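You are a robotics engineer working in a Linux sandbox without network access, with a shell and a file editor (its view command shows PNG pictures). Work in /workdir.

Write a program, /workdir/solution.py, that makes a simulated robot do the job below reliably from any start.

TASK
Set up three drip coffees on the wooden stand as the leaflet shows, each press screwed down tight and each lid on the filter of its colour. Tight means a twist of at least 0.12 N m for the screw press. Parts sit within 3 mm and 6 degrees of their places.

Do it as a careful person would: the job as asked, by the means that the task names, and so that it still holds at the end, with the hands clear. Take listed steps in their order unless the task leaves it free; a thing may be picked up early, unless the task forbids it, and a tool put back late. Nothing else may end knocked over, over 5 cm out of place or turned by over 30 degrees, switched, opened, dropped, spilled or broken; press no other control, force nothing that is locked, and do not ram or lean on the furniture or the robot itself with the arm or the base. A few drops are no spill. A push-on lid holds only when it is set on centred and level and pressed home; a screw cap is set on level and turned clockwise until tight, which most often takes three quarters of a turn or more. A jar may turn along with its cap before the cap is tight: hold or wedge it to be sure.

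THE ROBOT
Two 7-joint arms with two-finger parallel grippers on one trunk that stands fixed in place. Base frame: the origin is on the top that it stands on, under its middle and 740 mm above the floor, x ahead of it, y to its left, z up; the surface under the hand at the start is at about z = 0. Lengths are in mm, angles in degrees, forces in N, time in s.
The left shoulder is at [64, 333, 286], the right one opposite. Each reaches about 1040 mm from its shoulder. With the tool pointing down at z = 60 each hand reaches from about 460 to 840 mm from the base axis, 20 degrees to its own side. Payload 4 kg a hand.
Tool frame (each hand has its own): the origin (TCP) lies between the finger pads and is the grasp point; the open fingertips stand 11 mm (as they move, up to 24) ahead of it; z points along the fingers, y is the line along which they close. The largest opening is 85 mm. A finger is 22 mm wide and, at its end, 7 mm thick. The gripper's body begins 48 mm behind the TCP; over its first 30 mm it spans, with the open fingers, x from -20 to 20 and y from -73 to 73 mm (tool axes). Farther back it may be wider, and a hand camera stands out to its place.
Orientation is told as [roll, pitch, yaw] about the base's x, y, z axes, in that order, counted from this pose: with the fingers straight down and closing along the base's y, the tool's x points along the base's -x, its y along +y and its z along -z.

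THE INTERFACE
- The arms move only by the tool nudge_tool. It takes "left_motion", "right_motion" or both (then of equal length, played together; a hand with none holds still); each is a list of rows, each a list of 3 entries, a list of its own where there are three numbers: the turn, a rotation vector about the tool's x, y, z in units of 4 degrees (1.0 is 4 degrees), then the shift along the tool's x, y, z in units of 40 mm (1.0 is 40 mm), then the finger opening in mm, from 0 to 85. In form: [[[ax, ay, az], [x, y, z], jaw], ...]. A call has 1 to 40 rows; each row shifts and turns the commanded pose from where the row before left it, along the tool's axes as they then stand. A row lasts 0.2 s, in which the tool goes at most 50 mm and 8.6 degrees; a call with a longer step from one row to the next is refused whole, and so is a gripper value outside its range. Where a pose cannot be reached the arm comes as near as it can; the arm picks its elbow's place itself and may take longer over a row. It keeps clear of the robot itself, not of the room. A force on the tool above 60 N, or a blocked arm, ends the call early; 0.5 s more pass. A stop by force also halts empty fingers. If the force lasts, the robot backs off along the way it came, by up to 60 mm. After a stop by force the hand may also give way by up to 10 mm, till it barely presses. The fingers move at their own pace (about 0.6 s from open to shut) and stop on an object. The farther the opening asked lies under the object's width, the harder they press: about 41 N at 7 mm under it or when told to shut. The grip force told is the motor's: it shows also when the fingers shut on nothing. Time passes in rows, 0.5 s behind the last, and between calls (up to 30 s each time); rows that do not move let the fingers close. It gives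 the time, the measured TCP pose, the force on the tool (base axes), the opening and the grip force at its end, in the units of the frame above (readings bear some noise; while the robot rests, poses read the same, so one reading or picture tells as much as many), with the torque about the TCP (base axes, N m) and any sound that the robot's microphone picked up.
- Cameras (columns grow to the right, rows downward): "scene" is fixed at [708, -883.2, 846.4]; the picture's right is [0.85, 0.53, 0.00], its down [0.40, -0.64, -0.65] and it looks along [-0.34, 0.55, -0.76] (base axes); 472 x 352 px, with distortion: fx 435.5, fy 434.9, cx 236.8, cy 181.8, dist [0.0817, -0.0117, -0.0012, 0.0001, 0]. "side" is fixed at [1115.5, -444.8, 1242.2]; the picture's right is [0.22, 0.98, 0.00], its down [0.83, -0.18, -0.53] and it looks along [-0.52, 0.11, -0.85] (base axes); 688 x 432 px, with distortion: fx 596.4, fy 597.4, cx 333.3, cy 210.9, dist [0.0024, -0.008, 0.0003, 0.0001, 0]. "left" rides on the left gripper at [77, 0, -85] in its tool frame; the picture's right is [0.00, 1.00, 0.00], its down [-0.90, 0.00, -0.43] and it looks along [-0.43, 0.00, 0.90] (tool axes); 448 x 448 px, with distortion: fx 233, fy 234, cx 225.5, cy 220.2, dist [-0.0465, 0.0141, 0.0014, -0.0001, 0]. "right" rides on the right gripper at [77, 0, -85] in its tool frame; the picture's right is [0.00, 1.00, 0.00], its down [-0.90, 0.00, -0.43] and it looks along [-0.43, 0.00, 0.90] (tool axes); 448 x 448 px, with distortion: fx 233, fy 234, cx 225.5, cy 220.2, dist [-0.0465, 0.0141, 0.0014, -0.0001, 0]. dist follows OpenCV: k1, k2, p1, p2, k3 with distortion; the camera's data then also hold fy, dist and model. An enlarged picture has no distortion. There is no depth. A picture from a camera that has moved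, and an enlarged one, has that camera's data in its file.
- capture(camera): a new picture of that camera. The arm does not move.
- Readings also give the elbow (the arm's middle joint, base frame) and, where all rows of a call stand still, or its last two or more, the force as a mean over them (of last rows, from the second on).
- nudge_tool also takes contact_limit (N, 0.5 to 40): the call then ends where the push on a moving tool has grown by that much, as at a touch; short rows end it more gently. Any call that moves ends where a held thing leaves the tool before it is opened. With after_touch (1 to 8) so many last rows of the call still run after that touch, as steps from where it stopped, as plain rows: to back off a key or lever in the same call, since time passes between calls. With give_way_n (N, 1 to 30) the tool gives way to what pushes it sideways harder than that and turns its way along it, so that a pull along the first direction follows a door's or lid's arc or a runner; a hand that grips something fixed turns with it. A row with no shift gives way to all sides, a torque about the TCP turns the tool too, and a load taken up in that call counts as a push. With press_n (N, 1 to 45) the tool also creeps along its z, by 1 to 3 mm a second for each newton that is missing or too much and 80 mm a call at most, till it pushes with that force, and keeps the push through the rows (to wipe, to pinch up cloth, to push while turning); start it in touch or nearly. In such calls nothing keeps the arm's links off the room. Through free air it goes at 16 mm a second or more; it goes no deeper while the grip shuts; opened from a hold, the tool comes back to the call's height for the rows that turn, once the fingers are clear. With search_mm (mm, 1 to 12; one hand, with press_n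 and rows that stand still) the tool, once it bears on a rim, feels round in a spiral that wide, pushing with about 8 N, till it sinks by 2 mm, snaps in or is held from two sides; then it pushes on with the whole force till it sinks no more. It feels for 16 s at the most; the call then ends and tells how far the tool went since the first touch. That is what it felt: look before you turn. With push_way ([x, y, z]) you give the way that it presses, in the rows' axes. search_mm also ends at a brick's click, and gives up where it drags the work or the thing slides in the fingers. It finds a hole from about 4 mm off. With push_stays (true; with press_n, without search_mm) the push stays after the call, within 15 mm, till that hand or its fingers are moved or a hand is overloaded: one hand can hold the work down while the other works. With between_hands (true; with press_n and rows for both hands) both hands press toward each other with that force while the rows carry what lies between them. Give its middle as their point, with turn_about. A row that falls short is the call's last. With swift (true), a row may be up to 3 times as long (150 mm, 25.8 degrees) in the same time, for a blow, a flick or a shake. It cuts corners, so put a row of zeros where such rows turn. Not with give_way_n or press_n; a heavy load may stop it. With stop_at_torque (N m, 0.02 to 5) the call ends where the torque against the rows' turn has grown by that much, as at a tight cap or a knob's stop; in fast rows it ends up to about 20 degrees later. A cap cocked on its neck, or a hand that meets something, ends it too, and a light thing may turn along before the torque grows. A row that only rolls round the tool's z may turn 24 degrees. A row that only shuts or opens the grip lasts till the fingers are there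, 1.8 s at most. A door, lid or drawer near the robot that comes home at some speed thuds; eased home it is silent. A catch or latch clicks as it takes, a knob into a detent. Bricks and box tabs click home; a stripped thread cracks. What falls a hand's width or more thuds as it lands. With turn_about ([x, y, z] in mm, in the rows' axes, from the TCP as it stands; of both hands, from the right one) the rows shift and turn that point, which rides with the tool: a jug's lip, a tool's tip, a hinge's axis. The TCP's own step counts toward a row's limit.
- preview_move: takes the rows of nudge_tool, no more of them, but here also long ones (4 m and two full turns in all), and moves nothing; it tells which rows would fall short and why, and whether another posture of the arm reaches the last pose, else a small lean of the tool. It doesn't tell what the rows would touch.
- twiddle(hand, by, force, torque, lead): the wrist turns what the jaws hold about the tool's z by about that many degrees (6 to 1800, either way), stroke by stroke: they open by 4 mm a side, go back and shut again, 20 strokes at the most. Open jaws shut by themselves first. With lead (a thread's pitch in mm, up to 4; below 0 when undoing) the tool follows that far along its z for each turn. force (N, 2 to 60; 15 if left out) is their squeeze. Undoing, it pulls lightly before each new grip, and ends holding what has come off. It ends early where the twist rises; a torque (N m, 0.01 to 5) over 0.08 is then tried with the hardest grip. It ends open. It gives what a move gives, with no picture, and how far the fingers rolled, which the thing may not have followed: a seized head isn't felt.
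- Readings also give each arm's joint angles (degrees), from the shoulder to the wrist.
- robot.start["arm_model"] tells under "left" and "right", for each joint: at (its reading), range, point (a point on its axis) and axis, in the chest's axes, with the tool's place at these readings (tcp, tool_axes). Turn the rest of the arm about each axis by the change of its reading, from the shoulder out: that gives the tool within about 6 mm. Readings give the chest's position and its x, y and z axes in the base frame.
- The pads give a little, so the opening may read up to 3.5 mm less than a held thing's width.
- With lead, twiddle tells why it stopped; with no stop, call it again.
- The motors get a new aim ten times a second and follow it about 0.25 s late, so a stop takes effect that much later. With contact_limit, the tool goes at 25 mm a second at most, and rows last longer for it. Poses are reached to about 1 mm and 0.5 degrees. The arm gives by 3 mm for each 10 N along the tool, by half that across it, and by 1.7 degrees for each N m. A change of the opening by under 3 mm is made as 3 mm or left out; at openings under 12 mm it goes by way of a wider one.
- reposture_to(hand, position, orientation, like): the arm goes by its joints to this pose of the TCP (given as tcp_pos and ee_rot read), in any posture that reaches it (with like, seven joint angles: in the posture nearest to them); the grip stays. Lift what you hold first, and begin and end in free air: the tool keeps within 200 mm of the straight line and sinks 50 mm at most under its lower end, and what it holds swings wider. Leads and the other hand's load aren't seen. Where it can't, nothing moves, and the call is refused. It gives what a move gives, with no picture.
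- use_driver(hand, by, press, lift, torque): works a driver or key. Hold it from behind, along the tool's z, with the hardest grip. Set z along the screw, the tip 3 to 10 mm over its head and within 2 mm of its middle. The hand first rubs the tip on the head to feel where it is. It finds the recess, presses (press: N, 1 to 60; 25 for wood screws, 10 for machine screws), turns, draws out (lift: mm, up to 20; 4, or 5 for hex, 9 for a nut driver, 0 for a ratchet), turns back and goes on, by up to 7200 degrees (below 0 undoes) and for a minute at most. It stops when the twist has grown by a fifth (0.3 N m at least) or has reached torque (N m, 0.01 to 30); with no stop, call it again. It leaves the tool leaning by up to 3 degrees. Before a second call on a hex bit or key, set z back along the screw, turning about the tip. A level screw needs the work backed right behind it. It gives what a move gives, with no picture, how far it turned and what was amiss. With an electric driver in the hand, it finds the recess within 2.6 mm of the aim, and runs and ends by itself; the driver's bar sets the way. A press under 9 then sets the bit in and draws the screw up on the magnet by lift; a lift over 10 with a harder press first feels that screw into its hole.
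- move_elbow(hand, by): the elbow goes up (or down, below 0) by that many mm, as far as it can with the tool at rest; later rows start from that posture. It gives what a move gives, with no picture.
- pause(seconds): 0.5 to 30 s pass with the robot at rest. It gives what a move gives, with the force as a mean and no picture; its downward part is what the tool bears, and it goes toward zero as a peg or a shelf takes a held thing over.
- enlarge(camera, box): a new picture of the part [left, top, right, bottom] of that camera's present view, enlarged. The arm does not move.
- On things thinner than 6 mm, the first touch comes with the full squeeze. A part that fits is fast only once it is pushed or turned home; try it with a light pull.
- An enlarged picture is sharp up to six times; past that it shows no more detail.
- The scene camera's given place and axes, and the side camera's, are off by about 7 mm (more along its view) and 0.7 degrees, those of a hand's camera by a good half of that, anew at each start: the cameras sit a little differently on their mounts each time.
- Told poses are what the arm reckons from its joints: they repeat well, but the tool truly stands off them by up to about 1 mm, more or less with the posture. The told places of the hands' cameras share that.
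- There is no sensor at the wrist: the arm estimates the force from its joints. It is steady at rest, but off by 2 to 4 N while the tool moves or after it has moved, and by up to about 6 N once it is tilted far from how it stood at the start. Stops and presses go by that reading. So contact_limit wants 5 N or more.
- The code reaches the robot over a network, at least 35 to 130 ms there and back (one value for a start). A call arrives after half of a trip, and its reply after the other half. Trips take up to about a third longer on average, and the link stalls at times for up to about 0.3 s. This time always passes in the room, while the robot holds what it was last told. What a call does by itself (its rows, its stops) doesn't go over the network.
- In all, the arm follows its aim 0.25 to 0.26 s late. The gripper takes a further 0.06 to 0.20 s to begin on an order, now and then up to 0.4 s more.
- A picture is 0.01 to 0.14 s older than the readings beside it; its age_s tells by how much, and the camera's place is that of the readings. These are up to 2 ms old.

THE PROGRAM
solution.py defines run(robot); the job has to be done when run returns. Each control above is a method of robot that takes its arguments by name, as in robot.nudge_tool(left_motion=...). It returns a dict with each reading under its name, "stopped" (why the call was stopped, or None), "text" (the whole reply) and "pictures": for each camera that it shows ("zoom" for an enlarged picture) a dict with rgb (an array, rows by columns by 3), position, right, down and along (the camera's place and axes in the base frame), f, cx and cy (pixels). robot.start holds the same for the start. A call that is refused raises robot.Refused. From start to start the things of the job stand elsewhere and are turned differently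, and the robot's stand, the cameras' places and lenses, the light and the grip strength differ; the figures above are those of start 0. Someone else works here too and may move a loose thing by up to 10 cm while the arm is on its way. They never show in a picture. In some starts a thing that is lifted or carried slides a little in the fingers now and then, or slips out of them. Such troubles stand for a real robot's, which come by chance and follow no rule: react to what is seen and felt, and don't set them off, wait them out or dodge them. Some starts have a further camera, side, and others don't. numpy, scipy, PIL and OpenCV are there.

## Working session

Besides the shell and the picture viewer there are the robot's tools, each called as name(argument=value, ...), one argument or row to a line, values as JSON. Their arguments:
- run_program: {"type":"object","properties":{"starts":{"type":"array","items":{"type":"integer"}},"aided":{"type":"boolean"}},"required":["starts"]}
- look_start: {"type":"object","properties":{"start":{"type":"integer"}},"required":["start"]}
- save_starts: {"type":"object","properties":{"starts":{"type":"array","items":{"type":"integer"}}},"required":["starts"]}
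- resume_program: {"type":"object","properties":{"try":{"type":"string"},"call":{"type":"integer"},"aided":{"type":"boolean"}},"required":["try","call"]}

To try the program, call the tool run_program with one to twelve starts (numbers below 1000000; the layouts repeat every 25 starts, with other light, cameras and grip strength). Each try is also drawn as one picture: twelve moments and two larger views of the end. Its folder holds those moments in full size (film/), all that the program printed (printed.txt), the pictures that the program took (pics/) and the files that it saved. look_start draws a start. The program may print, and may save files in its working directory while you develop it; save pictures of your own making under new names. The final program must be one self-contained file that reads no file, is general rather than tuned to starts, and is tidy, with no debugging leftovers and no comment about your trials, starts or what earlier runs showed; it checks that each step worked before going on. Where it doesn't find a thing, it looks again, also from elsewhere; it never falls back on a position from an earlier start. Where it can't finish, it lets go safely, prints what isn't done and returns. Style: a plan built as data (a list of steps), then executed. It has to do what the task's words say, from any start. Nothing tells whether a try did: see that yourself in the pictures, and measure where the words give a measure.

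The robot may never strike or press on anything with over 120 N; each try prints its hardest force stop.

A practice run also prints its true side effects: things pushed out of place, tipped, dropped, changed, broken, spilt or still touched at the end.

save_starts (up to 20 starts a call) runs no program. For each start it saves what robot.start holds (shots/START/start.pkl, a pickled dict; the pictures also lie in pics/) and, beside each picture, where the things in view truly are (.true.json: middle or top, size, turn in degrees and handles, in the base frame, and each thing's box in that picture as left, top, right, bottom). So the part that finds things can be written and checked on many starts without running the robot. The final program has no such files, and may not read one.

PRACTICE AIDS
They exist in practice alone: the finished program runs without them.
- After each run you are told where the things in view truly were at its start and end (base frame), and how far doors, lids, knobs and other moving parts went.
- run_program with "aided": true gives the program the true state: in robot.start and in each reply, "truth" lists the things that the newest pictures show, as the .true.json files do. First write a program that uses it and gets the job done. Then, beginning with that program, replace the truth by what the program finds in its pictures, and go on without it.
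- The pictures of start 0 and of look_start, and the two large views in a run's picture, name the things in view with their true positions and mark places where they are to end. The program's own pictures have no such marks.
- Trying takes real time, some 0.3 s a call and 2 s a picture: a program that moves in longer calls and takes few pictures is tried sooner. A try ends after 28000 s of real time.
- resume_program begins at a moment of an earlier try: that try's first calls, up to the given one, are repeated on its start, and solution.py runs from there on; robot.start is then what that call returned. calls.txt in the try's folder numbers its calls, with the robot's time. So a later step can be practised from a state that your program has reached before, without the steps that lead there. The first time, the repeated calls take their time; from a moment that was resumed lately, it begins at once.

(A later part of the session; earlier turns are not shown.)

```bash
cd /workdir && cat src/p1_head.py src/p3_arm.py
```

```text
"""Sets up three drip coffees on the wooden stand, in the order of the leaflet.

The hand cameras find the parts by their round edges. Every part is looked at
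before it is gripped, in the fingers, and again once it sits in its place.
Lengths are in mm, angles in degrees, poses are 4 x 4 matrices in the base frame.
"""
import itertools
from dataclasses import dataclass

import cv2
import numpy as np
from scipy.ndimage import maximum_filter
from scipy.optimize import least_squares
from scipy.spatial import cKDTree
from scipy.spatial.transform import Rotation


class Trouble(Exception):
    """A step did not work as planned."""


class Missing(Trouble):
    """A thing, given after the words, is not where it was; None stands for the stand."""


# ------------------------------------------------------------------ poses

UP = np.array([0.0, 0.0, 1.0])
FINGERS_DOWN = np.diag([-1.0, 1.0, -1.0, 1.0])
inv = np.linalg.inv
norm = np.linalg.norm


def frame(place=(0, 0, 0), yaw=0.0, pitch=0.0, roll=0.0):
    pose = np.eye(4)
    pose[:3, :3] = Rotation.from_euler("xyz", [roll, pitch, yaw], degrees=True).as_matrix()
    pose[:3, 3] = place
    return pose


def small_move(six):
    """The pose given by a shift and a rotation vector."""
    pose = np.eye(4)
    pose[:3, :3] = Rotation.from_rotvec(six[3:], degrees=True).as_matrix()
    pose[:3, 3] = six[:3]
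    return pose


def shifted(pose, by):
    pose = pose.copy()
    pose[:3, 3] += by
    return pose


def apply(pose, points):
    return np.asarray(points, float) @ pose[:3, :3].T + pose[:3, 3]


def unit(vectors):
    return vectors / np.maximum(norm(vectors, axis=-1, keepdims=True), 1e-9)


def wrap(angle, period=360.0):
    return (angle + period / 2) % period - period / 2


def heading(vector):
    return np.degrees(np.arctan2(vector[1], vector[0]))


def yaw_of(pose):
    return heading(pose[:3, 0])


def tilt_of(pose):
    return np.degrees(np.arccos(min(1.0, pose[2, 2])))


def level(pose, height):
    """The pose set upright at a height."""
    return frame((*pose[:2, 3], height), yaw_of(pose))


def same_way(pose, like):
    """The pose, or the same turned half round, whichever points more like the other."""
    return pose @ frame(yaw=180 * (pose[:3, 0] @ like[:3, 0] < 0))


def apart(a, b):
    """The level distance between two poses."""
    return norm(a[:2, 3] - b[:2, 3])


def turn_between(a, b):
    return Rotation.from_matrix(a[:3, :3].T @ b[:3, :3]).as_rotvec(degrees=True)


# ------------------------------------------------------------------ the arms

UPPER_ARM, FOREARM, WRIST = 421.0, 314.4, 309.5
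SPAN = (265.0, 718.0)       # shoulder to wrist, short of the elbow's limits
BEND = (14.0, 112.0)        # between forearm and tool
TWIST = 152.0               # of the last joint, either way
OPEN = 85.0
GIVE = 0.42                 # mm that a push of 1 N puts between the aim and the tool
STILL = [[0, 0, 0], [0, 0, 0]]


def tip_ahead(opening):
    """How far the fingertips stand ahead of the TCP."""
    return np.interp(opening, [0, 20, 40, 60, 75, 85], [24.5, 24.0, 22.5, 19.0, 15.0, 11.0])


def chain(a, b, radius):
    """Balls (x, y, z, radius) along a line."""
    count = int(norm(np.subtract(b, a)) / radius) + 2
    return np.c_[np.linspace(a, b, count), np.full(count, radius)]


def moved_balls(pose, balls):
    return np.c_[apply(pose, balls[:, :3]), balls[:, 3]]


def hand_balls(opening):
    """Balls that fill the fingers, the gripper, its cameras and the wrist (tool frame)."""
    half, tip = opening / 2, tip_ahead(opening)
    finger = [(-7, half + 4, tip - 4, 4), (7, half + 4, tip - 4, 4), (0, half + 7, tip - 14, 8),
              (0, half + 7, tip - 26, 10), (0, half + 12, tip - 42, 14), (0, half / 2 + 32, -40, 16),
              (0, half / 5 + 48, -72, 18), (0, 20, -62, 20), (58, 28, -155, 24)]
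    body = [(0, 0, -100, 42), (-46, 0, -108, 24), (80, 0, -100, 22)]
    return np.vstack([finger, np.multiply(finger, [1, -1, 1, 1]), body,
                      chain([0, 0, -145], [0, 0, -WRIST], 48)])


REST_BEARINGS = {"right": (-70, -35), "left": (70, 35, 0, -20)}
MAST = np.vstack([[(0, 0, 25, 56), (-5, 0, 100, 50), (-110, 0, 900, 100)],
                  chain([0, 0, 130], [-150, 0, 800], 28)])


def tool_pose(place, yaw, pitch=0.0):
    """The fingers point down; with a positive pitch their tips lean to the camera's side."""
    return frame(place, yaw, pitch) @ FINGERS_DOWN


def line(start, goal):
    """Poses along a straight way."""
    shift, swing = goal[:3, 3] - start[:3, 3], turn_between(start, goal)
    count = int(max(norm(shift) / 30, norm(swing) / 7)) + 1
    return [shifted(start @ small_move(np.r_[0, 0, 0, swing * share]), shift * share)
            for share in np.arange(1, count + 1) / count]


class Arm:
    """One arm: its readings, its camera, what it can reach, and its moves."""

    def __init__(self, robot, name, readings):
        self.robot, self.name, self.readings = robot, name, readings
        model = robot.start["arm_model"][name]
        self.shoulder = np.array([*model["point"][0][:2], readings["chest position"][2]])
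        self.twist_sign = -np.sign(np.dot(model["axis"][6], np.array(model["tool_axes"])[:, 2]))
        self.lens = robot.start["pictures"][name]
        self.mount = inv(self.pose) @ camera_pose(self.lens)
        self.aim, self.jaw, self.load = self.pose, OPEN, None
        self.rest = self.resting(REST_BEARINGS[name][-1])

    def reading(self, what):
        return np.array(self.readings[f"{self.name}_{what}"], float)

    @property
    def pose(self):
        return frame(self.reading("tcp_pos"), *self.reading("ee_rot")[::-1]) @ FINGERS_DOWN

    # what it sees

    def view(self, picture):
        return View(picture, self.pose, self.mount, float(self.reading("width")))

    def look(self):
        return self.view(self.call("capture", camera=self.name)["pictures"][self.name])

    def zoom(self, points):
        """An enlarged picture of these points."""
        pixels = pinhole(self.lens, self.pose @ self.mount, points)
        size = np.array(self.lens["rgb"].shape[1::-1])
        half = int(np.clip(np.ptp(pixels, axis=0).max(), size.min() / 6, size.min()) / 2)
        middle = np.clip((pixels.min(axis=0) + pixels.max(axis=0)) / 2, half, size - half).astype(int)
        box = np.r_[middle - half, middle + half].tolist()
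        return self.view(self.call("enlarge", camera=self.name, box=box)["pictures"]["zoom"])

    # what it can reach

    def polar(self, pose):
        """Bearing and radius of the wrist, height of the TCP, twist, pitch and roll of a pose."""
        wrist = pose[:3, 3] - WRIST * pose[:3, 2] - self.shoulder
        roll, pitch, yaw = Rotation.from_matrix((pose @ FINGERS_DOWN)[:3, :3]).as_euler("xyz", degrees=True)
        bearing = heading(wrist)
        return np.array([bearing, norm(wrist[:2]), pose[2, 3], wrap(yaw - bearing - 180), pitch, roll])

    def from_polar(self, bearing, radius, height, twist=0.0, pitch=0.0, roll=0.0):
        """The pose with these values, drawn in or pushed out as far as the arm needs."""
        pose = frame((0, 0, height), bearing + twist + 180, pitch, roll) @ FINGERS_DOWN
        rise = height - WRIST * pose[2, 2] - self.shoulder[2]
        radius = np.clip(radius, *np.sqrt(np.maximum(np.square(SPAN) - rise ** 2, 1.0)) + [0.01, -0.01])
        way = np.array([np.cos(np.radians(bearing)), np.sin(np.radians(bearing))])
        pose[:2, 3] = self.shoulder[:2] + radius * way + WRIST * pose[:2, 2]
        return pose

    def raised(self, pose, by):
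        return self.from_polar(*self.polar(pose) + [0, 0, by, 0, 0, 0])

    def resting(self, bearing):
        return self.from_polar(bearing, 290, 370)

    def over(self, place, twist=0.0):
        """The upright pose at a place; with no twist the camera is on the far side."""
        return tool_pose(place, heading(place - self.shoulder) + 180 + twist)

    def posture(self, pose):
        """Elbow, wrist and strain with the elbow up; a strain over 1 is out of reach."""
        wrist = pose[:3, 3] - WRIST * pose[:3, 2]
        reach, way = norm(wrist - self.shoulder), unit(wrist - self.shoulder)
        along = np.clip((UPPER_ARM ** 2 - FOREARM ** 2 + reach ** 2) / (2 * reach), -UPPER_ARM, UPPER_ARM)
        elbow = self.shoulder + along * way + np.sqrt(UPPER_ARM ** 2 - along ** 2) * unit(UP - way * way[2])
        forearm = pose[:3, :3].T @ unit(wrist - elbow)
        bend = np.degrees(np.arccos(np.clip(forearm[2], -1, 1)))
        strain = max(abs(2 * reach - sum(SPAN)) / np.ptp(SPAN), abs(2 * bend - sum(BEND)) / np.ptp(BEND),
                     abs(heading(forearm)) / TWIST, abs(heading(way)) / 150)
        return elbow, wrist, strain

    def column(self):
        return chain(self.shoulder * [1, 1, 0], self.shoulder, 50)

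    def links(self, pose):
        elbow, wrist, _ = self.posture(pose)
        return np.vstack([chain(self.shoulder + 60 * UP, elbow, 52), chain(elbow, wrist, 50)])

    def balls(self, pose):
        return np.vstack([self.column(), self.links(pose), moved_balls(pose, hand_balls(OPEN))])

    def sweep(self, goal, height, pull=0.0):
        """Poses that rise to a height, swing round the shoulder and sink to the goal."""
        first, last = self.polar(self.pose), self.polar(goal)
        felt = self.twist_sign * self.reading("joint angles")[6]
        first[3] = felt + wrap(first[3] - felt)
        corners = [first, first.copy(), (first + last) / 2, last.copy(), last]
        for corner in corners[1:4]:
            corner[2] = max(height, first[2], last[2])
        corners[2][1] -= pull
        path = []
        for a, b in zip(corners, corners[1:]):
            arc = np.radians(b[0] - a[0]) * max(a[1], b[1])
            count = int(max(norm([arc, *(b - a)[1:3]]) / 30, norm((b - a)[3:]) / 7)) + 1
            if norm(b - a) > 1:
                path += [self.from_polar(*values) for values in np.linspace(a, b, count + 1)[1:]]
        return path[:-1] + [goal]

    def can_follow(self, path):
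        rows = self.rows(path[:-1:len(path) // 39 + 1] + path[-1:], step=1e4, turn=1e4)
        return "fall short" not in self.robot.preview_move(**{f"{self.name}_motion": rows})["text"]

    # its moves

    def rows(self, path, step=45.0, turn=8.0):
        rows, here = [], self.aim
        for goal in path:
            shift, swing = goal[:3, 3] - here[:3, 3], turn_between(here, goal)
            count = int(max(norm(shift) / step, norm(swing) / turn)) + 1
            axes, each = here[:3, :3], Rotation.from_rotvec(swing / count, degrees=True).as_matrix()
            for _ in range(count):
                rows.append([list(swing / count / 4), list(axes.T @ shift / count / 40), self.jaw])
                axes = axes @ each
            here = goal
        return rows

    def call(self, control, **arguments):
        reply = getattr(self.robot, control)(**arguments)
        self.readings.update(reply)
        return reply

    def play(self, rows, goal, **options):
        """Runs rows that lead to a goal; returns why they stopped early, or None."""
        for at in range(0, len(rows), 40):
            stopped = self.call("nudge_tool", **{f"{self.name}_motion": rows[at:at + 40]}, **options)["stopped"]
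            if stopped:
                break
        # Rows count from the arm's own aim, which the readings follow only to within a step of its motors.
        miss = np.r_[apply(inv(goal), self.pose[:3, 3]), turn_between(goal, self.pose)]
        arrived = not stopped and abs(miss).max() < 1.2
        self.aim = goal @ small_move(0.3 * miss) if arrived else self.pose
        return stopped

    def move(self, *path):
        """Moves through free air."""
        stopped = self.play(self.rows(path) + [STILL + [self.jaw]], path[-1])
        if stopped:
            raise Trouble(f"the {self.name} arm was stopped: {stopped}")

    def settle(self, goal):
        """Moves to a near pose, as exactly as the motors can."""
        for _ in range(3):
            self.move(goal)
            if norm(self.pose[:3, 3] - goal[:3, 3]) < 0.7 and norm(turn_between(self.pose, goal)) < 0.5:
                return
        if norm(self.pose[:3, 3] - goal[:3, 3]) > 2.0:
            raise Trouble(f"the {self.name} arm does not reach its aim")

    def feel(self, goal, step):
        """Moves gently till the goal or a touch; says whether it touched."""
        return bool(self.play(self.rows([goal], step), goal, contact_limit=7))

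    def set_jaw(self, opening):
        self.jaw = float(opening)
        self.play([STILL + [self.jaw]], self.aim)
        return float(self.reading("width"))

    def lift_elbow(self):
        """Brings back an elbow that has wandered to the side."""
        if norm(self.reading("elbow") - self.posture(self.pose)[0]) > 120:
            self.call("move_elbow", hand=self.name, by=300)
```

```bash
cd /workdir && sed -n 1,380p src/p4_job.py
```

```text
# ------------------------------------------------------------------ the room

class Room:
    """What is known of the things on the table."""

    def __init__(self):
        self.stand = self.leaflet = self.wall = None
        self.things = []

    def clearance(self, balls, spare=()):
        """The least gap between some balls and all but the spared things."""
        points = balls[:, :3]
        gaps = [points[:, 2]]
        for pose, radius, height in (thing.body for thing in self.things if thing not in spare):
            local = points - pose[:3, 3]
            gaps.append(np.hypot(np.maximum(norm(local[:, :2], axis=1) - radius, 0), np.maximum(local[:, 2] - height, 0)))
        if self.stand is not None:
            gaps.append(norm(np.maximum(abs(apply(inv(self.stand), points)) - [*STAND_HALF, STAND_TOP], 0), axis=1))
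        if self.leaflet is not None:
            x, y, z = apply(inv(self.leaflet), points).T
            before = (z * LEAFLET_RUN - y * LEAFLET_TOP) / np.hypot(LEAFLET_RUN, LEAFLET_TOP)
            gaps += [np.max([abs(x) - LEAFLET_HALF, z - LEAFLET_TOP, before], axis=0) - 10, self.wall - y]
        return (np.min(gaps, axis=0) - balls[:, 3]).min()

    def is_taken(self, pose):
        """Whether the stand, the leaflet or a known thing is at this place of the table."""
        if self.stand is not None and np.all(abs((inv(self.stand) @ pose)[:2, 3]) < STAND_HALF):
            return True
        if self.leaflet is not None:
            x, y = (inv(self.leaflet) @ pose)[:2, 3]
            if y > LEAFLET_DEPTH or y > 0 and abs(x) < LEAFLET_HALF:
                return True
        return any(apart(thing.pose, pose) < 35 for thing in self.things)

    def bodies(self, *spare):
        return [thing.body for thing in self.things if thing not in spare]

    def around(self, thing):
        """A thing with all that is under, in and on it."""
        return [near for near in self.things if apart(near.pose, thing.pose) < 20]

    def loose(self, kind, colour):
        return [thing for thing in self.things if (thing.kind, thing.colour, thing.placed) == (kind, colour, False)]

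    def is_complete(self):
        names = [(thing.kind, thing.colour) for thing in self.things]
        return all(names.count((kind, "")) >= 3 if kind in PALE_KINDS else all((kind, c) in names for c in COLOURS)
                   for kind in KINDS)

    def add(self, thing):
        if thing.colour:
            self.things = [old for old in self.things if old not in self.loose(thing.kind, thing.colour)]
        self.things.append(thing)


def gap_between(balls, others):
    return (norm(balls[:, None, :3] - others[:, :3], axis=2) - balls[:, 3:] - others[:, 3]).min()


# ------------------------------------------------------------------ grips and seats

@dataclass(frozen=True)
class Grip:
    width: float
    opening: float      # on the way to and from the part
    height: float       # at which the fingers cross the part's axis
    floor: float        # the fingertips stay above this height
    turns: tuple        # of the hand, from the part's x axis

    def hold(self, pitch):
        """The tool's pose in the frame of the part, before any turn."""
        lean = np.radians(abs(pitch))
        bite = (self.height - self.floor - 11 * np.sin(lean)) / np.cos(lean)
        return tool_pose((0, 0, self.height), 0, pitch) @ frame((0, 0, bite - tip_ahead(self.width)))


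ANY_TURN = tuple(range(0, 360, 15))
GRIPS = {
    "glass": [Grip(65.3, OPEN, 80.0, 54.0, ANY_TURN)],
    "filter": [Grip(59.6, OPEN, 47.0, 26.0, tuple(turn for turn in ANY_TURN if abs(wrap(turn, 180)) <= 30))],
    "press": [Grip(6.8, 20.0, 39.5, 32.0, (0, 180)), Grip(21.8, 30.0, 39.5, 32.0, (90, 270))],
    "lid": [Grip(15.6, 36.0, 28.5, 22.0, ANY_TURN)],
}
PITCHES = (0, 8, -8, 15, -15, 22, 29)
HOVER = 45.0


@dataclass(frozen=True)
class Seat:
    below: str          # what a part goes on or into
    height: float       # of the part's foot over the table
    depth: float        # of the part's foot under the mouth that takes it


SEATS = {"glass": Seat("stand", 10.2, 11.8), "filter": Seat("glass", 89.0, 6.0),
         "press": Seat("filter", 116.0, 33.0), "lid": Seat("filter", 143.0, 6.0)}
THREAD_TURNS, THREAD_LENGTH = 6, 6.6
LIGHT_PUSH, FIRM_PUSH, HARDEST_PUSH = 10.0, 35.0, 44.0
TIGHT = 0.12


@dataclass
class Load:
    """A part in the fingers, or one that is to be taken."""
    thing: Thing
    grip: Grip
    hold: np.ndarray    # the tool in the frame of the part
    turn: float         # of the hand, from the part's x axis
    troubles: int = 0

    @property
    def grasp(self):
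        return self.thing.pose @ frame(yaw=self.turn) @ self.hold

    @property
    def balls(self):
        shape = KINDS[self.thing.kind]
        rims = [ring(shape.radius - 10, level, count=12)[:, :3] for level in (10, shape.height / 2, shape.height - 10)]
        return moved_balls(inv(self.hold), np.c_[np.vstack(rims), np.full(36, 12.0)])


# ------------------------------------------------------------------ the job

VIEWPOINTS = (      # hand, bearing, radius, height, twist, pitch
    ("left", -45, 300, 360, 0, 15), ("left", -62, 470, 340, 0, 10), ("right", 30, 380, 340, 0, 10),
    ("right", -15, 470, 340, 0, 15), ("right", 15, 560, 340, 0, 18), ("right", -35, 300, 360, 0, 15),
    ("left", -28, 470, 340, 0, 10), ("right", 70, 330, 340, 0, 0), ("left", -85, 330, 340, 0, 0),
    ("left", -20, 600, 340, 0, 10), ("right", -40, 520, 340, 0, 5), ("right", 0, 660, 300, 0, 10),
    ("right", 45, 560, 340, 0, 10), ("right", 0, 280, 300, 0, -10), ("left", -45, 280, 300, 0, -10))


class Job:
    def __init__(self, robot):
        readings = dict(robot.start)
        self.arms = {name: Arm(robot, name, readings) for name in ("right", "left")}
        self.room = Room()
        self.colours = None
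        self.stacks = [{} for _ in HOLLOWS]
        self.first_views = [arm.view(arm.lens) for arm in self.arms.values()]
        self.looked_at, self.grasps = [], []    # what was tried before, so that the next try differs

    # getting about

    def other(self, arm):
        return next(one for one in self.arms.values() if one is not arm)

    def gap(self, arm, pose, spare=(), opening=OPEN, load=None, beside=None, strain=1.0):
        """How clear the arm is at a pose, with the other arm at rest or beside it; below 0 if out of reach."""
        if arm.posture(pose)[2] > strain + 0.005:
            return -np.inf
        other = self.other(arm)
        hand = moved_balls(pose, np.vstack([hand_balls(opening), load.balls]) if load else hand_balls(opening))
        balls = np.vstack([hand, arm.links(pose)])
        robot = np.vstack([MAST, other.balls(other.rest if beside is None else beside)])
        return min(self.room.clearance(balls, spare), gap_between(balls, robot) - 10, gap_between(hand, arm.column()) - 10)

    def gap_now(self, arm, pose):
        opening = arm.load.grip.width if arm.load else arm.jaw
        return self.gap(arm, pose, (), opening, arm.load, self.other(arm).pose, max(1.0, arm.posture(arm.pose)[2]))

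    def travel(self, arm, goal):
        """Takes an arm to a pose by the first way that is clear."""
        arm.lift_elbow()
        start = arm.pose
        ways = [line(start, goal)] if apart(start, goal) < 200 and norm(turn_between(start, goal)) < 45 else []
        lowest = 200 if self.room.is_complete() else 340
        ways += [arm.sweep(goal, lowest + rise, pull) for pull in (0, 120, 240) for rise in (0, 60, 130, 200)]
        at_ends = max(min(self.gap_now(arm, start), self.gap_now(arm, goal)) - 3, -10)
        for need, path in itertools.product(sorted({min(at_ends, gap) for gap in (20, 12, 4)}, reverse=True), ways):
            if all(self.gap_now(arm, pose) >= need for pose in path) and arm.can_follow(path):
                return arm.move(*path)
        raise Trouble(f"the {arm.name} arm finds no clear way")

    def park(self, arm):
        if norm(arm.pose[:3, 3] - arm.rest[:3, 3]) > 10:
            self.travel(arm, arm.rest)

    def visit(self, arm, poses):
        """Takes an arm to the first of these poses that is clear, with the other arm out of the way."""
        self.park(self.other(arm))
        pose = next((pose for pose in poses if self.gap_now(arm, pose) > 12), None)
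        if pose is None:
            raise Trouble(f"the {arm.name} arm has no room to look from")
        self.travel(arm, pose)

    def hover_over(self, arm, place, twist=0):
        self.visit(arm, (arm.over(place + rise * UP, twist + turn) for rise in (0, 50) for turn in (0, 45, -45, 90, -90)))

    # looking

    def look_round(self, arm, view):
        """Notes new things in a whole picture, and forgets those that have left."""
        for thing in [thing for thing in self.room.things if not thing.placed]:
            points = apply(thing.pose, ring(18, KINDS[thing.kind].rings[0][1], count=24)[:, :3])
            if view.shows(points).all() and view.look_up("table", points).mean() > 0.85:
                self.room.things.remove(thing)
        for spot in sorted(spot_things(view), key=lambda spot: -spot.score):
            if not self.room.is_taken(spot.pose) and view.shows(spot.pose[:3, 3]):
                thing = identify(arm.zoom(hull(*spot.body, 14)), spot)
                if thing and not self.room.is_taken(thing.pose):
                    self.room.add(thing)

    def measure(self, arm, thing, reach, slack=STANDING, depth=4):
        """A thing's pose from an enlarged picture; it has to be within reach of where it is expected."""
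        view = arm.zoom(hull(*thing.body, reach + 4))
        hiders = [body for body in self.room.bodies(thing) if apart(body[0], thing.pose) > 20]
        if arm.load:
            hiders.append((arm.pose @ inv(arm.load.hold), KINDS[arm.load.thing.kind].radius + 3, 30))
        steps = span(reach, 1)
        pose = find_part(view, thing.kind, grid_of_poses(thing.pose, steps, steps, span(depth, 2)), slack, hiders)
        if pose is None:
            raise Missing(f"the {thing} is not where it was", thing)
        return view, pose

    def survey(self):
        """Looks over the table till the stand, the leaflet and all parts are known."""
        room, views = self.room, list(self.first_views)
        for name, *values in VIEWPOINTS:
            arm = self.arms[name]
            arm.jaw = OPEN
            try:
                self.visit(arm, [arm.from_polar(*values)])
            except Trouble:
                continue
            views.append(arm.look())
            if room.stand is None and len(views) > 3:
                room.stand = find_stand(views)
            if self.colours is None:
                self.read_leaflet(views)
            self.look_round(arm, views[-1])
            if room.stand is not None and self.colours and room.is_complete():
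                return
        if room.stand is None or self.colours is None:
            raise Trouble("the stand or the leaflet is not to be seen")

    def read_leaflet(self, views):
        leaflet = find_leaflet(views)
        if leaflet is None:
            return
        self.colours, self.room.leaflet = read_colour_order(views, leaflet), leaflet
        self.room.wall = max(LEAFLET_DEPTH + 30, *(apply(inv(leaflet), arm.shoulder)[1] + 90 for arm in self.arms.values()))
        for arm in self.arms.values():
            poses = map(arm.resting, REST_BEARINGS[arm.name])
            arm.rest = next((pose for pose in poses if self.room.clearance(arm.balls(pose)[8:]) > 30), arm.rest)

    def calibrate(self, name):
        """Finds how a hand camera sits on its mount, from views of one part from several sides."""
        arm = self.arms[name]

        def poses_over(thing):
            top = thing.pose[:3, 3] + (KINDS[thing.kind].height + 50) * UP
            poses = [arm.over(top, -100), arm.over(top + 110 * UP), arm.over(top + 40 * UP) @ frame((-85, 0, 0)),
                     arm.over(top), arm.over(top, 100)]
            clear = ([shifted(pose, rise * UP) for rise in (0, 30, 60)] for pose in poses)
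            return [next((pose for pose in column if self.gap(arm, pose) > 15), None) for column in clear]

        things = [thing for thing in self.room.things if thing.colour and not thing.placed]
        things.sort(key=lambda thing: (self.looked_at.count(thing), thing.kind != "filter",
                                       abs(norm((thing.pose[:3, 3] - arm.shoulder)[:2]) - 400)))
        thing = next((thing for thing in things if all(pose is not None for pose in poses_over(thing))), None)
        if thing is None:
            raise Trouble(f"the {name} camera has no part to look at")
        self.looked_at.append(thing)
        sightings = []
        for pose in poses_over(thing):
            self.visit(arm, [pose])
            view, seen = self.measure(arm, thing, 15, np.array([20, 20, 10, 1.5, 1.5, 0.01]), 12)
            seen = seen @ frame(yaw=yaw_of(thing.pose) - yaw_of(seen))
            edges = visible_edges(view, KINDS[thing.kind].edges, seen, [(seen, *KINDS[thing.kind].core)])
            sightings.append((view, find_edges(view, edges, seen, 0.6)))
        correction, left_over = solve_mounting(sightings, thing.pose)
        if left_over > 0.45:
            raise Trouble(f"the {name} camera's views do not agree")
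        arm.mount = arm.mount @ correction

    def measure_stand(self):
        """Measures the stand from above; what stands on it has moved with it."""
        room, views = self.room, []
        arm = self.arms["left" if self.arms["right"].load else "right"]
        for height in (240, 320, 380):
            self.hover_over(arm, room.stand[:3, 3] + height * UP)
            views.append(arm.look())
            for guess in (room.stand, find_stand(views)):
                pose = None if guess is None else fit_stand(views[-1], guess, room.bodies())
                if pose is not None:
                    pose = same_way(pose, room.stand)
                    for thing in (thing for thing in room.things if thing.placed):
                        thing.pose = pose @ inv(room.stand) @ thing.pose
                    room.stand = pose
                    return
        raise Trouble("the stand is not where it was")

    def find_front(self):
        """Turns the stand's frame so that the label lies on the side of -y."""
        self.measure_stand()
        for turn in (0, 180):
            stand = same_way(self.room.stand, self.room.leaflet) @ frame(yaw=turn)
            if self.shows_label(self.arms["right"], stand):
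                self.room.stand = stand
                return
        raise Trouble("the stand's label is not to be seen")

    def shows_label(self, arm, stand):
        x, z = np.meshgrid(span(45, 1.5), span(5, 2.5) + STAND_TOP / 2)
        face = apply(stand, np.c_[x.ravel(), np.full(x.size, -STAND_HALF[1] - 1), z.ravel()])
        poses = (stand @ tool_pose((along, -STAND_HALF[1] - out, 200), 90 + turn)
                 for turn in (0, 40, -40, 80, -80) for out in (60, 90) for along in (0, 60, -60))
        poses = [pose for pose in poses if self.gap(arm, pose) > 15]
        for pose in poses[::len(poses) // 3 + 1]:
            self.visit(arm, [pose])
            view = arm.zoom(face)
            shown = view.shows(face) & ~np.any([behind(view, face, *body) for body in self.room.bodies()], axis=0)
            if shown.mean() > 0.4:
                return view.look_up("pale", face[shown]).mean() > 0.35
        return False

    # moving parts

    def seat_of(self, kind, slot):
        below = self.stacks[slot].get(SEATS[kind].below)
        return level(below.pose if below else self.room.stand @ frame((HOLLOWS[slot], 0, 0)), SEATS[kind].height)

    def ease(self, arm, pose, load, spare, rise):
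        """How well a hand gets down to a grasp and up again; None if it does not."""
        gap = min(self.gap(arm, shifted(pose, up * UP), spare, load.grip.opening) for up in (0, rise))
        return min(gap, 25) - 40 * arm.posture(pose)[2] ** 3 - abs(arm.polar(pose)[3]) / 20 if gap > 3 else None

    def best_delivery(self, arm, load, slot):
        """The ease and the yaw of the best way to set a part in its place."""
        kind = load.thing.kind
        seat, spare = self.seat_of(kind, slot)[:3, 3], [load.thing, *self.stacks[slot].values()]
        eases = [(self.ease(arm, frame(seat, yaw) @ load.hold, load, spare, SEATS[kind].depth + 30), yaw)
                 for yaw in ANY_TURN]
        return max(((ease, yaw) for ease, yaw in eases if ease is not None), default=None)

    def choose(self, things, slot):
        """The best hand, part and grasp for a place on the stand."""
        options = []
        for pitch in PITCHES:
            for arm, grip in itertools.product(self.arms.values(), GRIPS[things[0].kind]):
                hold = grip.hold(pitch)
                delivery = self.best_delivery(arm, Load(things[0], grip, hold, 0), slot)
                for thing, turn in itertools.product(things if delivery else (), grip.turns):
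                    load = Load(thing, grip, hold, turn)
                    ease = self.ease(arm, load.grasp, load, self.room.around(thing), HOVER + 10)
                    if ease is not None:
                        cost = 1.5 * abs(pitch) + 8 * (arm.name == "left") + 15 * GRIPS[thing.kind].index(grip)
                        cost += sum(8 + 20 * (norm(turn_between(grasp, load.grasp)) < 40) for tried, grasp in self.grasps
                                    if tried is arm and apart(grasp, load.grasp) < 20)
                        options.append((ease + delivery[0] - cost + 99 * (thing.pose[2, 3] > 5), arm, load))
            if options and max(option[0] for option in options) > 30 - 1.5 * abs(pitch):
                break
        if not options:
            raise Trouble(f"no hand gets at the {things[0]}")
        _, arm, load = max(options, key=lambda option: option[0])
        self.grasps.append((arm, load.grasp))
        return arm, load

    def take(self, arm, load):
        """Looks at a part from ever closer, grips it and lifts it."""
        thing = load.thing
        arm.jaw = OPEN
        self.visit(arm, [arm.raised(load.grasp, rise) for rise in (120, 170)])
        self.look_round(arm, arm.look())
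        for reach, opening in ((12, OPEN), (4, load.grip.opening)):
            pose = same_way(self.measure(arm, thing, reach, TILTED if thing.pose[2, 3] > 5 else STANDING)[1], thing.pose)
            thing.pose = level(pose, thing.pose[2, 3]) if tilt_of(pose) < 3 else pose
            if thing not in self.room.things or self.ease(arm, load.grasp, load, self.room.around(thing), HOVER) is None:
                raise Trouble(f"the {thing} needs another grasp")
            arm.jaw = opening
            self.travel(arm, shifted(load.grasp, HOVER * UP))
        if arm.feel(load.grasp, 5):
            raise Trouble(f"the fingers met something on their way to the {thing}")
        if abs(arm.set_jaw(0) - load.grip.width) > 3:
            arm.set_jaw(load.grip.opening)
            raise Trouble(f"the fingers did not get the {thing}")
        self.room.things.remove(thing)
        arm.load = load
        arm.move(shifted(arm.aim, (HOVER + 10) * UP))
```

```bash
cd /workdir && sed -n 381,720p src/p4_job.py; cat src/dev_rec.py
```

```text
    def measure_load(self, arm):
        """Looks at how the part sits in the fingers; gives its pose."""
        load, kind = arm.load, arm.load.thing.kind
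        pose = arm.pose @ inv(load.hold)
        pose = find_held(arm.zoom(hull(pose, *load.thing.body[1:], 10)), kind, pose, load.turn)
        if pose is None:
            raise Trouble(f"the {load.thing} does not show in the fingers")
        load.hold = inv(pose) @ arm.pose
        return pose

    def measure_seat(self, arm, slot, yaw):
        """Looks past the held part at what it is to go on."""
        load, kind = arm.load, arm.load.thing.kind
        seat = self.seat_of(kind, slot)
        mouth = seat[:3, 3] + (SEATS[kind].depth + load.hold[2, 3]) * UP
        self.visit(arm, (tool_pose(mouth + rise * UP, yaw + turn) @ frame((-88, 0, 0))
                         for turn in (0, 30, -30, 60, -60, 90, -90)[load.troubles:] for rise in (25, 60, 100)))
        below = self.stacks[slot].get(SEATS[kind].below)
        if below:
            below.pose = level(self.measure(arm, below, 5)[1], below.pose[2, 3])
            return self.seat_of(kind, slot)
        hollow = level(seat, 0)
        view = arm.zoom(hull(hollow, HOLLOW_RADIUS, STAND_TOP, 12))
        hiders = [*self.room.bodies(), (arm.pose @ inv(load.hold), *load.thing.body[1:])]
        edges = visible_edges(view, ring(HOLLOW_RADIUS, STAND_TOP), hollow, hiders)
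        rough = best_match(view, edges, grid_of_poses(hollow, span(6, 0.5), span(6, 0.5)), 0.5)
        hollow, agreement = fit_edges(view, edges, rough, RESTING)
        if agreement < 0.4:
            raise Missing("the hollow is not where it was", None)
        return level(hollow, SEATS[kind].height)

    def let_go(self, arm):
        """Opens the fingers and lifts the hand clear."""
        load, arm.load = arm.load, None
        load.thing.pose = arm.pose @ inv(load.hold)
        self.room.things.append(load.thing)
        arm.set_jaw(load.grip.opening)
        arm.move(shifted(arm.aim, HOVER * UP))
        arm.set_jaw(OPEN)

    def deliver(self, arm, slot):
        load, thing = arm.load, arm.load.thing
        delivery = self.best_delivery(arm, load, slot)
        if delivery is None:
            raise Trouble(f"the {thing} cannot be brought to its place")
        seat = frame(self.measure_seat(arm, slot, delivery[1])[:3, 3], delivery[1])
        depth = SEATS[thing.kind].depth
        self.travel(arm, shifted(seat @ load.hold, (depth + 25) * UP))
        self.measure_load(arm)
        arm.settle(shifted(seat @ load.hold, (depth + 6) * UP))
        arm.feel(shifted(seat @ load.hold, -2 * UP), 2)
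        lowest = seat[2, 3] + 1.8
        if (arm.pose @ inv(load.hold))[2, 3] > lowest and self.measure_load(arm)[2, 3] > lowest:
            raise Trouble(f"the {thing} caught on its way in")
        self.let_go(arm)
        thing.pose = level(thing.pose, seat[2, 3])
        self.check_seated(arm, thing, seat)
        thing.placed = True
        self.stacks[slot][thing.kind] = thing
        self.grasps.clear()

    def check_seated(self, arm, thing, seat):
        """Looks at a part that has been set down, from up to three sides."""
        for twist in (70, -70, None):
            pose = find_seated(arm.zoom(hull(*thing.body, 10)), thing.kind, thing.pose)
            if pose is not None and abs(pose[2, 3] - seat[2, 3]) < 2.0 and tilt_of(pose) < 3.5:
                thing.pose = level(pose, seat[2, 3])
                return
            if twist:
                self.hover_over(arm, seat[:3, 3] + (KINDS[thing.kind].height + 80) * UP, twist)
        if pose is None:
            raise Missing(f"the {thing} is not where it was set down", thing)
        thing.pose = pose
        raise Trouble(f"the {thing} does not sit right")

    def measure_press(self, view, pose):
        pose = find_press(view, pose, 8)
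        if pose is None:
            raise Trouble("the press does not show in its filter")
        return pose

    def set_in_place(self, kind, slot):
        """Brings a part to its place on the stand."""
        arm = next((arm for arm in self.arms.values() if arm.load), None)
        if arm is None:
            colour = "" if kind in PALE_KINDS else self.colours[slot]
            if not self.room.loose(kind, colour):
                self.survey()
            if not self.room.loose(kind, colour):
                raise Trouble(f"no loose {kind} is to be seen")
            arm, load = self.choose(self.room.loose(kind, colour), slot)
            self.take(arm, load)
        self.deliver(arm, slot)

    def screw_down(self, slot):
        """Screws a press down, makes sure of its twist, and leaves the filter's ears along the stand."""
        press, cup = self.stacks[slot]["press"], self.stacks[slot]["filter"]
        top = cup.pose[:3, 3] + 80 * UP
        arm = max(self.arms.values(), key=lambda arm: 10 * (arm.name == "right") + min(
            25, *(self.gap(arm, arm.over(top, twist), self.room.around(cup), 20) for twist in range(-90, 91, 30))))
        self.look_into(arm, cup, press)
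        driver = Driver(arm, press, cup)
        self.travel(arm, shifted(driver.grasp(), HOVER * UP))
        try:
            driver.run_down()
            driver.tighten()
            driver.align(yaw_of(self.room.stand))
        finally:
            driver.let_go()
        self.look_into(arm, cup, press)
        if press.pose[2, 3] > SEATS["press"].height - THREAD_LENGTH + 2:
            raise Trouble("the press is not down")
        if abs(wrap(yaw_of(cup.pose) - yaw_of(self.room.stand), 180)) > 4:
            raise Trouble("the filter's ears are not in line")

    def look_into(self, arm, cup, press):
        """Measures a filter and the press in it from above."""
        arm.jaw = OPEN
        self.hover_over(arm, cup.pose[:3, 3] + 140 * UP)
        view, pose = self.measure(arm, cup, 5)
        cup.pose = level(pose, cup.pose[2, 3])
        press.pose = self.measure_press(view, level(pose, press.pose[2, 3]))

    def clear_hands(self):
        for arm in self.arms.values():
            self.park(arm)

    # after trouble

    def recover(self, trouble):
        """Gets the hands up and clear, and brings what is known up to date."""
        for arm in self.arms.values():
            lost = arm.load and abs(arm.reading("width") - arm.load.grip.width) > 4
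            if lost:
                arm.set_jaw(arm.load.grip.opening)
                arm.load = None
            if self.gap_now(arm, arm.pose) < 15 or lost:
                arm.move(arm.raised(arm.pose, 60))
            if lost:
                arm.set_jaw(OPEN)
                self.look_round(arm, arm.look())
            elif arm.load:
                arm.load.troubles += 1
                if arm.load.troubles > 2:
                    self.put_back()
        if not isinstance(trouble, Missing):
            return
        thing = trouble.args[1]
        if thing is None or thing.placed:
            return self.measure_stand()
        self.room.things = [known for known in self.room.things if known is not thing]
        for arm in self.arms.values():
            if apart(arm.pose, thing.pose) < 150 and not arm.load:
                self.visit(arm, [arm.raised(arm.pose, max(220 - arm.pose[2, 3], 0))])
                self.look_round(arm, arm.look())

    def put_back(self):
        """Sets down what a hand still holds where it came from."""
        for arm in self.arms.values():
            if arm.load:
                self.travel(arm, shifted(arm.load.grasp, (HOVER + 10) * UP))
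                arm.feel(shifted(arm.load.grasp, -2 * UP), 3)
                self.let_go(arm)


class Driver:
    """Turns a press by its tab, stroke by stroke.

    The push on the press holds the filter down on its glass. At the thread's end the filter
    slides round with the press, so the push sets the twist and the thread cannot strip.
    """
    GRIP = GRIPS["press"][0]

    def __init__(self, arm, press, cup):
        self.arm, self.press, self.cup = arm, press, cup
        self.last_yaw = yaw_of(arm.over(cup.pose[:3, 3], -90) @ FINGERS_DOWN)
        self.push, self.gripped, self.idle = 0.0, False, []

    def stroke_left(self):
        """How far the tab can be turned till the stroke's end."""
        return (yaw_of(self.press.pose) - self.last_yaw - 5) % 180 + 5

    def grasp(self):
        place = (*self.cup.pose[:2, 3], max(self.press.pose[2, 3], SEATS["press"].height - THREAD_LENGTH))
        return frame(place, self.last_yaw + self.stroke_left()) @ self.GRIP.hold(0)

    def take_hold(self):
        arm, grasp = self.arm, self.grasp()
        above = shifted(grasp, 20 * UP)
        swing = wrap(yaw_of(grasp @ FINGERS_DOWN) - self.last_yaw - 90) - wrap(yaw_of(arm.aim @ FINGERS_DOWN) - self.last_yaw - 90)
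        arm.jaw = self.GRIP.opening
        turned = arm.aim @ frame(yaw=-swing)
        rows = [[[0, 0, -swing / 36], [0, 0, 0], arm.jaw]] * 9 if abs(swing) > 5 else []
        arm.aim = turned if rows else arm.aim
        if arm.play(rows + arm.rows([above]), above) or arm.feel(grasp, 5):
            raise Trouble("the fingers met something on their way to the tab")
        self.gripped = True
        if abs(arm.set_jaw(0) - self.GRIP.width) > 2.5:
            raise Trouble("the fingers did not get the tab")

    def let_go(self):
        if not self.gripped:
            return
        arm = self.arm
        self.ramp(min(self.push, LIGHT_PUSH))
        slack = [[0, 0, 0], [0, 0, -GIVE * self.push / 40], 0]
        self.push, self.gripped, arm.jaw = 0.0, False, self.GRIP.opening
        arm.aim, above = arm.pose, shifted(arm.pose, 20 * UP)
        arm.play([slack, STILL + [arm.jaw]] + arm.rows([above]), above)

    def bear(self, angle, push):
        """Turns clockwise under a push and steers back to the filter's axis; gives the twist felt."""
        arm, count = self.arm, int(abs(angle) / 12) + 1
        aside = apply(inv(arm.pose), self.cup.pose[:3, 3]) * [1, 1, 0]
        rows = [[[0, 0, 0], list(aside / 40), 0]] + [STILL + [0]] * (3 if push != self.push else 0)
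        self.push = push
        stopped = arm.play(rows + [[[0, 0, angle / count / 4], [0, 0, 0], 0]] * count, arm.pose, press_n=push)
        self.press.pose = arm.pose @ inv(self.GRIP.hold(0))
        if stopped:
            raise Trouble(f"the turn was stopped: {stopped}")
        return arm.reading("wrist_torque")[2]

    def ramp(self, push):
        """Changes the push bit by bit, since the arm sways with it."""
        for step in np.linspace(self.push, push, int(np.ceil(abs(push - self.push) / 9)) + 1)[1:]:
            self.bear(0, float(step))

    def turn(self, angle, push):
        """Turns by any angle, taking new holds as needed; gives the twist felt at the end."""
        while True:
            room = wrap(yaw_of(self.arm.pose @ FINGERS_DOWN) - self.last_yaw - 90) + 90
            if not self.gripped or room < min(angle, 5):
                self.let_go()
                self.take_hold()
                continue
            if abs(push - self.push) > LIGHT_PUSH:
                self.ramp(push)
            part = min(angle, room + 2)
            twist, angle = self.bear(part, push), angle - part
            if angle <= 0:
                return twist

    def ears(self):
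        """The direction of the filter's ears."""
        poses = grid_of_poses(self.cup.pose, span(5, 1), span(5, 1))
        pose = find_part(self.arm.zoom(hull(*self.cup.body, 6)), "filter", poses, STANDING)
        if pose is None:
            raise Trouble("the filter does not show round the fingers")
        return yaw_of(pose)

    def run_down(self):
        """Turns under a light push till the filter turns along."""
        left = self.press.pose[2, 3] - SEATS["press"].height + THREAD_LENGTH
        self.turn(10, LIGHT_PUSH)
        self.idle += [self.turn(90, LIGHT_PUSH) for _ in range(int(4 * THREAD_TURNS * left / THREAD_LENGTH))]
        after = self.ears()
        for _ in range(16):
            self.turn(90, LIGHT_PUSH)
            before, after = after, self.ears()
            if abs(wrap(before - after, 180)) > 45:
                return
        raise Trouble("the press does not take its thread")

    def tighten(self):
        """Turns on under a firm push; one reading of the twist is too rough, so many are averaged."""
        idle = np.mean(self.idle + [0.0] * 5)
        for push in (FIRM_PUSH, HARDEST_PUSH, HARDEST_PUSH):
            self.turn(30, push)
            twist = np.mean([self.turn(7, push) for _ in range(16)]) - idle
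            if twist > TIGHT + 0.04:
                return
        if twist < TIGHT:
            raise Trouble(f"the press takes a twist of only {twist:.2f} N m")

    def align(self, yaw):
        """Turns press and filter on together till the ears point this way."""
        self.ramp(5.0)
        self.bear(0, 5.0)
        for _ in range(5):
            off = (self.ears() - yaw + 2) % 180 - 2
            if off < 2:
                return
            self.turn(off - 6 * (off > 20), 5.0)
        raise Trouble("the filter's ears do not come into line")


# ------------------------------------------------------------------ the plan

SLOTS = range(len(HOLLOWS))
PLAN = (        # words, the coffee that it belongs to, action, its arguments
    [("look over the table", None, Job.survey, ())]
    + [(f"calibrate the {name} camera", None, Job.calibrate, (name,)) for name in ("left", "right")]
    + [("find the stand's front", None, Job.find_front, ())]
    + [(f"set {kind} {slot + 1} in place", slot, Job.set_in_place, (kind, slot))
       for kind in ("glass", "filter") for slot in SLOTS]
    + [step for slot in SLOTS for step in ((f"set press {slot + 1} in place", slot, Job.set_in_place, ("press", slot)),
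                                           (f"screw press {slot + 1} tight", slot, Job.screw_down, (slot,)))]
    + [(f"set lid {slot + 1} in place", slot, Job.set_in_place, ("lid", slot)) for slot in SLOTS])
TRIES = 8


def attempt(robot, action, *arguments):
    """Runs an action; gives the trouble that ended it, or None."""
    try:
        action(*arguments)
    except (Trouble, robot.Refused) as trouble:
        return trouble
    return None


def run(robot):
    job, undone, spoilt = Job(robot), [], set()
    for words, slot, action, arguments in PLAN:
        if spoilt & {None, slot}:
            undone.append(words)
            continue
        for _ in range(TRIES):
            trouble = attempt(robot, action, job, *arguments)
            if trouble is None:
                break
            print(f"{words}: {trouble.args[0]}")
            attempt(robot, job.recover, trouble)
        else:
            attempt(robot, job.put_back)
            undone.append(words)
            spoilt.add(slot)
    attempt(robot, job.clear_hands)
    print("Not done: " + "; ".join(undone) if undone else "All three coffees are set up.")


# ---- dev recorder
import pickle as _pk, builtins as _bi, time as _tm
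class _Rec:
    def __init__(s,robot):
        s._r=robot;s.start=robot.start;s.Refused=robot.Refused;s.log=[('start',{},robot.start)];s.f=open('lines.txt','w');s.n=0;s.truth=None
    def note(s,*a): _bi.print(*a,file=s.f,flush=True)
    def __getattr__(s,name):
        def f(**kw):
            r=getattr(s._r,name)(**kw);s.n+=1
            s.log.append((name,kw,{k:v for k,v in r.items() if k!='truth' or name in('capture','enlarge')}))
            if name in('capture','enlarge'): s.truth=r.get('truth')
            h='left' if 'left_motion' in kw or kw.get('hand')=='left' else 'right'
            opt={k:v for k,v in kw.items() if 'motion' not in k}
            if h+'_tcp_pos' in r and name not in('capture','enlarge','preview_move'):
                ex={k:v for k,v in r.items() if not k.startswith(('left','right','chest','stopped ')) and k not in('t','text','pictures','truth','arm_model') and v is not None}
                s.note(s.n,name[:5],h[0],len(kw.get(h+'_motion',[])),opt or '','t',r['t'],r[h+'_tcp_pos'],r[h+'_ee_rot'],'F',r[h+'_ft_force'],'Tz',r[h+'_wrist_torque'][2],'w',r[h+'_width'],r[h+'_finger_force'],'q',[round(v) for v in r[h+'_joint angles']][2::2],str(ex)[:170] if ex else '')
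            elif name!='preview_move' or 'fall short' in r['text']: s.note(s.n,name,opt,r['text'][:200].replace('\n',' ') if name=='preview_move' else '')
            return r
        return f
    def save(s):
        for _,_,r in s.log:
            r['pictures']={k:dict(p,rgb=cv2.imencode('.png',p['rgb'])[1].tobytes()) for k,p in r.get('pictures',{}).items()}
        _pk.dump(s.log,open('log.pkl','wb'))
_run=run
def _pose(p): return f"[{p[0,3]:.1f},{p[1,3]:.1f},{p[2,3]:.1f}] yaw {yaw_of(p):.0f} tilt {tilt_of(p):.1f}"
def _instrument(rec):
    G=globals()
    def tru(p,kind):
        T=[t for t in rec.truth or [] if t['name'].endswith(kind) and norm(np.array(t['centre'][:2])-p[:2,3])<30]
        return ''.join(f" TRUE {t['centre'][:2]} z{t['foot_top_z'][0]} yaw {t['yaw']} tilt {t['tilt']}" for t in T)
    def wrapf(owner,name,show,before=None):
        f=owner[name] if isinstance(owner,dict) else getattr(owner,name)
        def g(*a,**k):
            if before: rec.note('##',name,before(a))
            r=f(*a,**k)
            if show: rec.note('  #',name,show(a,r))
            return r
        owner.__setitem__(name,g) if isinstance(owner,dict) else setattr(owner,name,g)
    wrapf(G,'locate',lambda a,r:f"{a[1]} {_pose(r[0])} agree {r[1]:.2f}"+tru(r[0],a[1]))
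    wrapf(G,'locate_holes',lambda a,r:_pose(r[0])+f" n {r[1]}"+tru(r[0],'press'))
    wrapf(G,'identify',lambda a,r:f"spot {a[1]} {a[1].score:.2f} {a[1].pose[:2,3]} -> {r}")
    wrapf(G,'ear_turn',lambda a,r:f"{wrap(yaw_of(a[1])+r,180):.1f}"+tru(a[1],'filter'))
    wrapf(G,'solve_mounting',lambda a,r:f"{r[0][:3,3].round(2)} {turn_between(np.eye(4),r[0]).round(2)} misfit {r[1]:.3f}")
    wrapf(Job,'choose',lambda a,r:f"{r[0].name} {r[1].thing} {_pose(r[1].thing.pose)} w {r[1].grip.width} polar {r[0].polar(r[1].grasp).round()}")
    wrapf(Job,'measure_seat',lambda a,r:_pose(r))
    wrapf(Job,'measure_load',lambda a,r:'hold '+str(a[1].load.hold[:3,3].round(1)))
    wrapf(Job,'shows_label',lambda a,r:f"{_pose(a[2])} {r}")
    wrapf(Driver,'tighten',None,lambda a:np.mean(a[0].idle+[0]).round(3))
    wrapf(G,'fit_stand',lambda a,r:None if r is None else _pose(r)+tru(r,'stand'))
    wrapf(Driver,'align',None,lambda a:a[1])
    at=G['attempt']
    def attempt(robot,action,*a):
        rec.note('###',action.__name__,a[1:] if a and isinstance(a[0],Job) else '','cpu',round(_tm.process_time()))
        r=at(robot,action,*a)
        if r: rec.note('### TROUBLE',r.args[0])
        return r
    G['attempt']=attempt
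def run(robot):
    rec=_Rec(robot);_instrument(rec)
    try: _run(rec)
    finally: rec.save()
```

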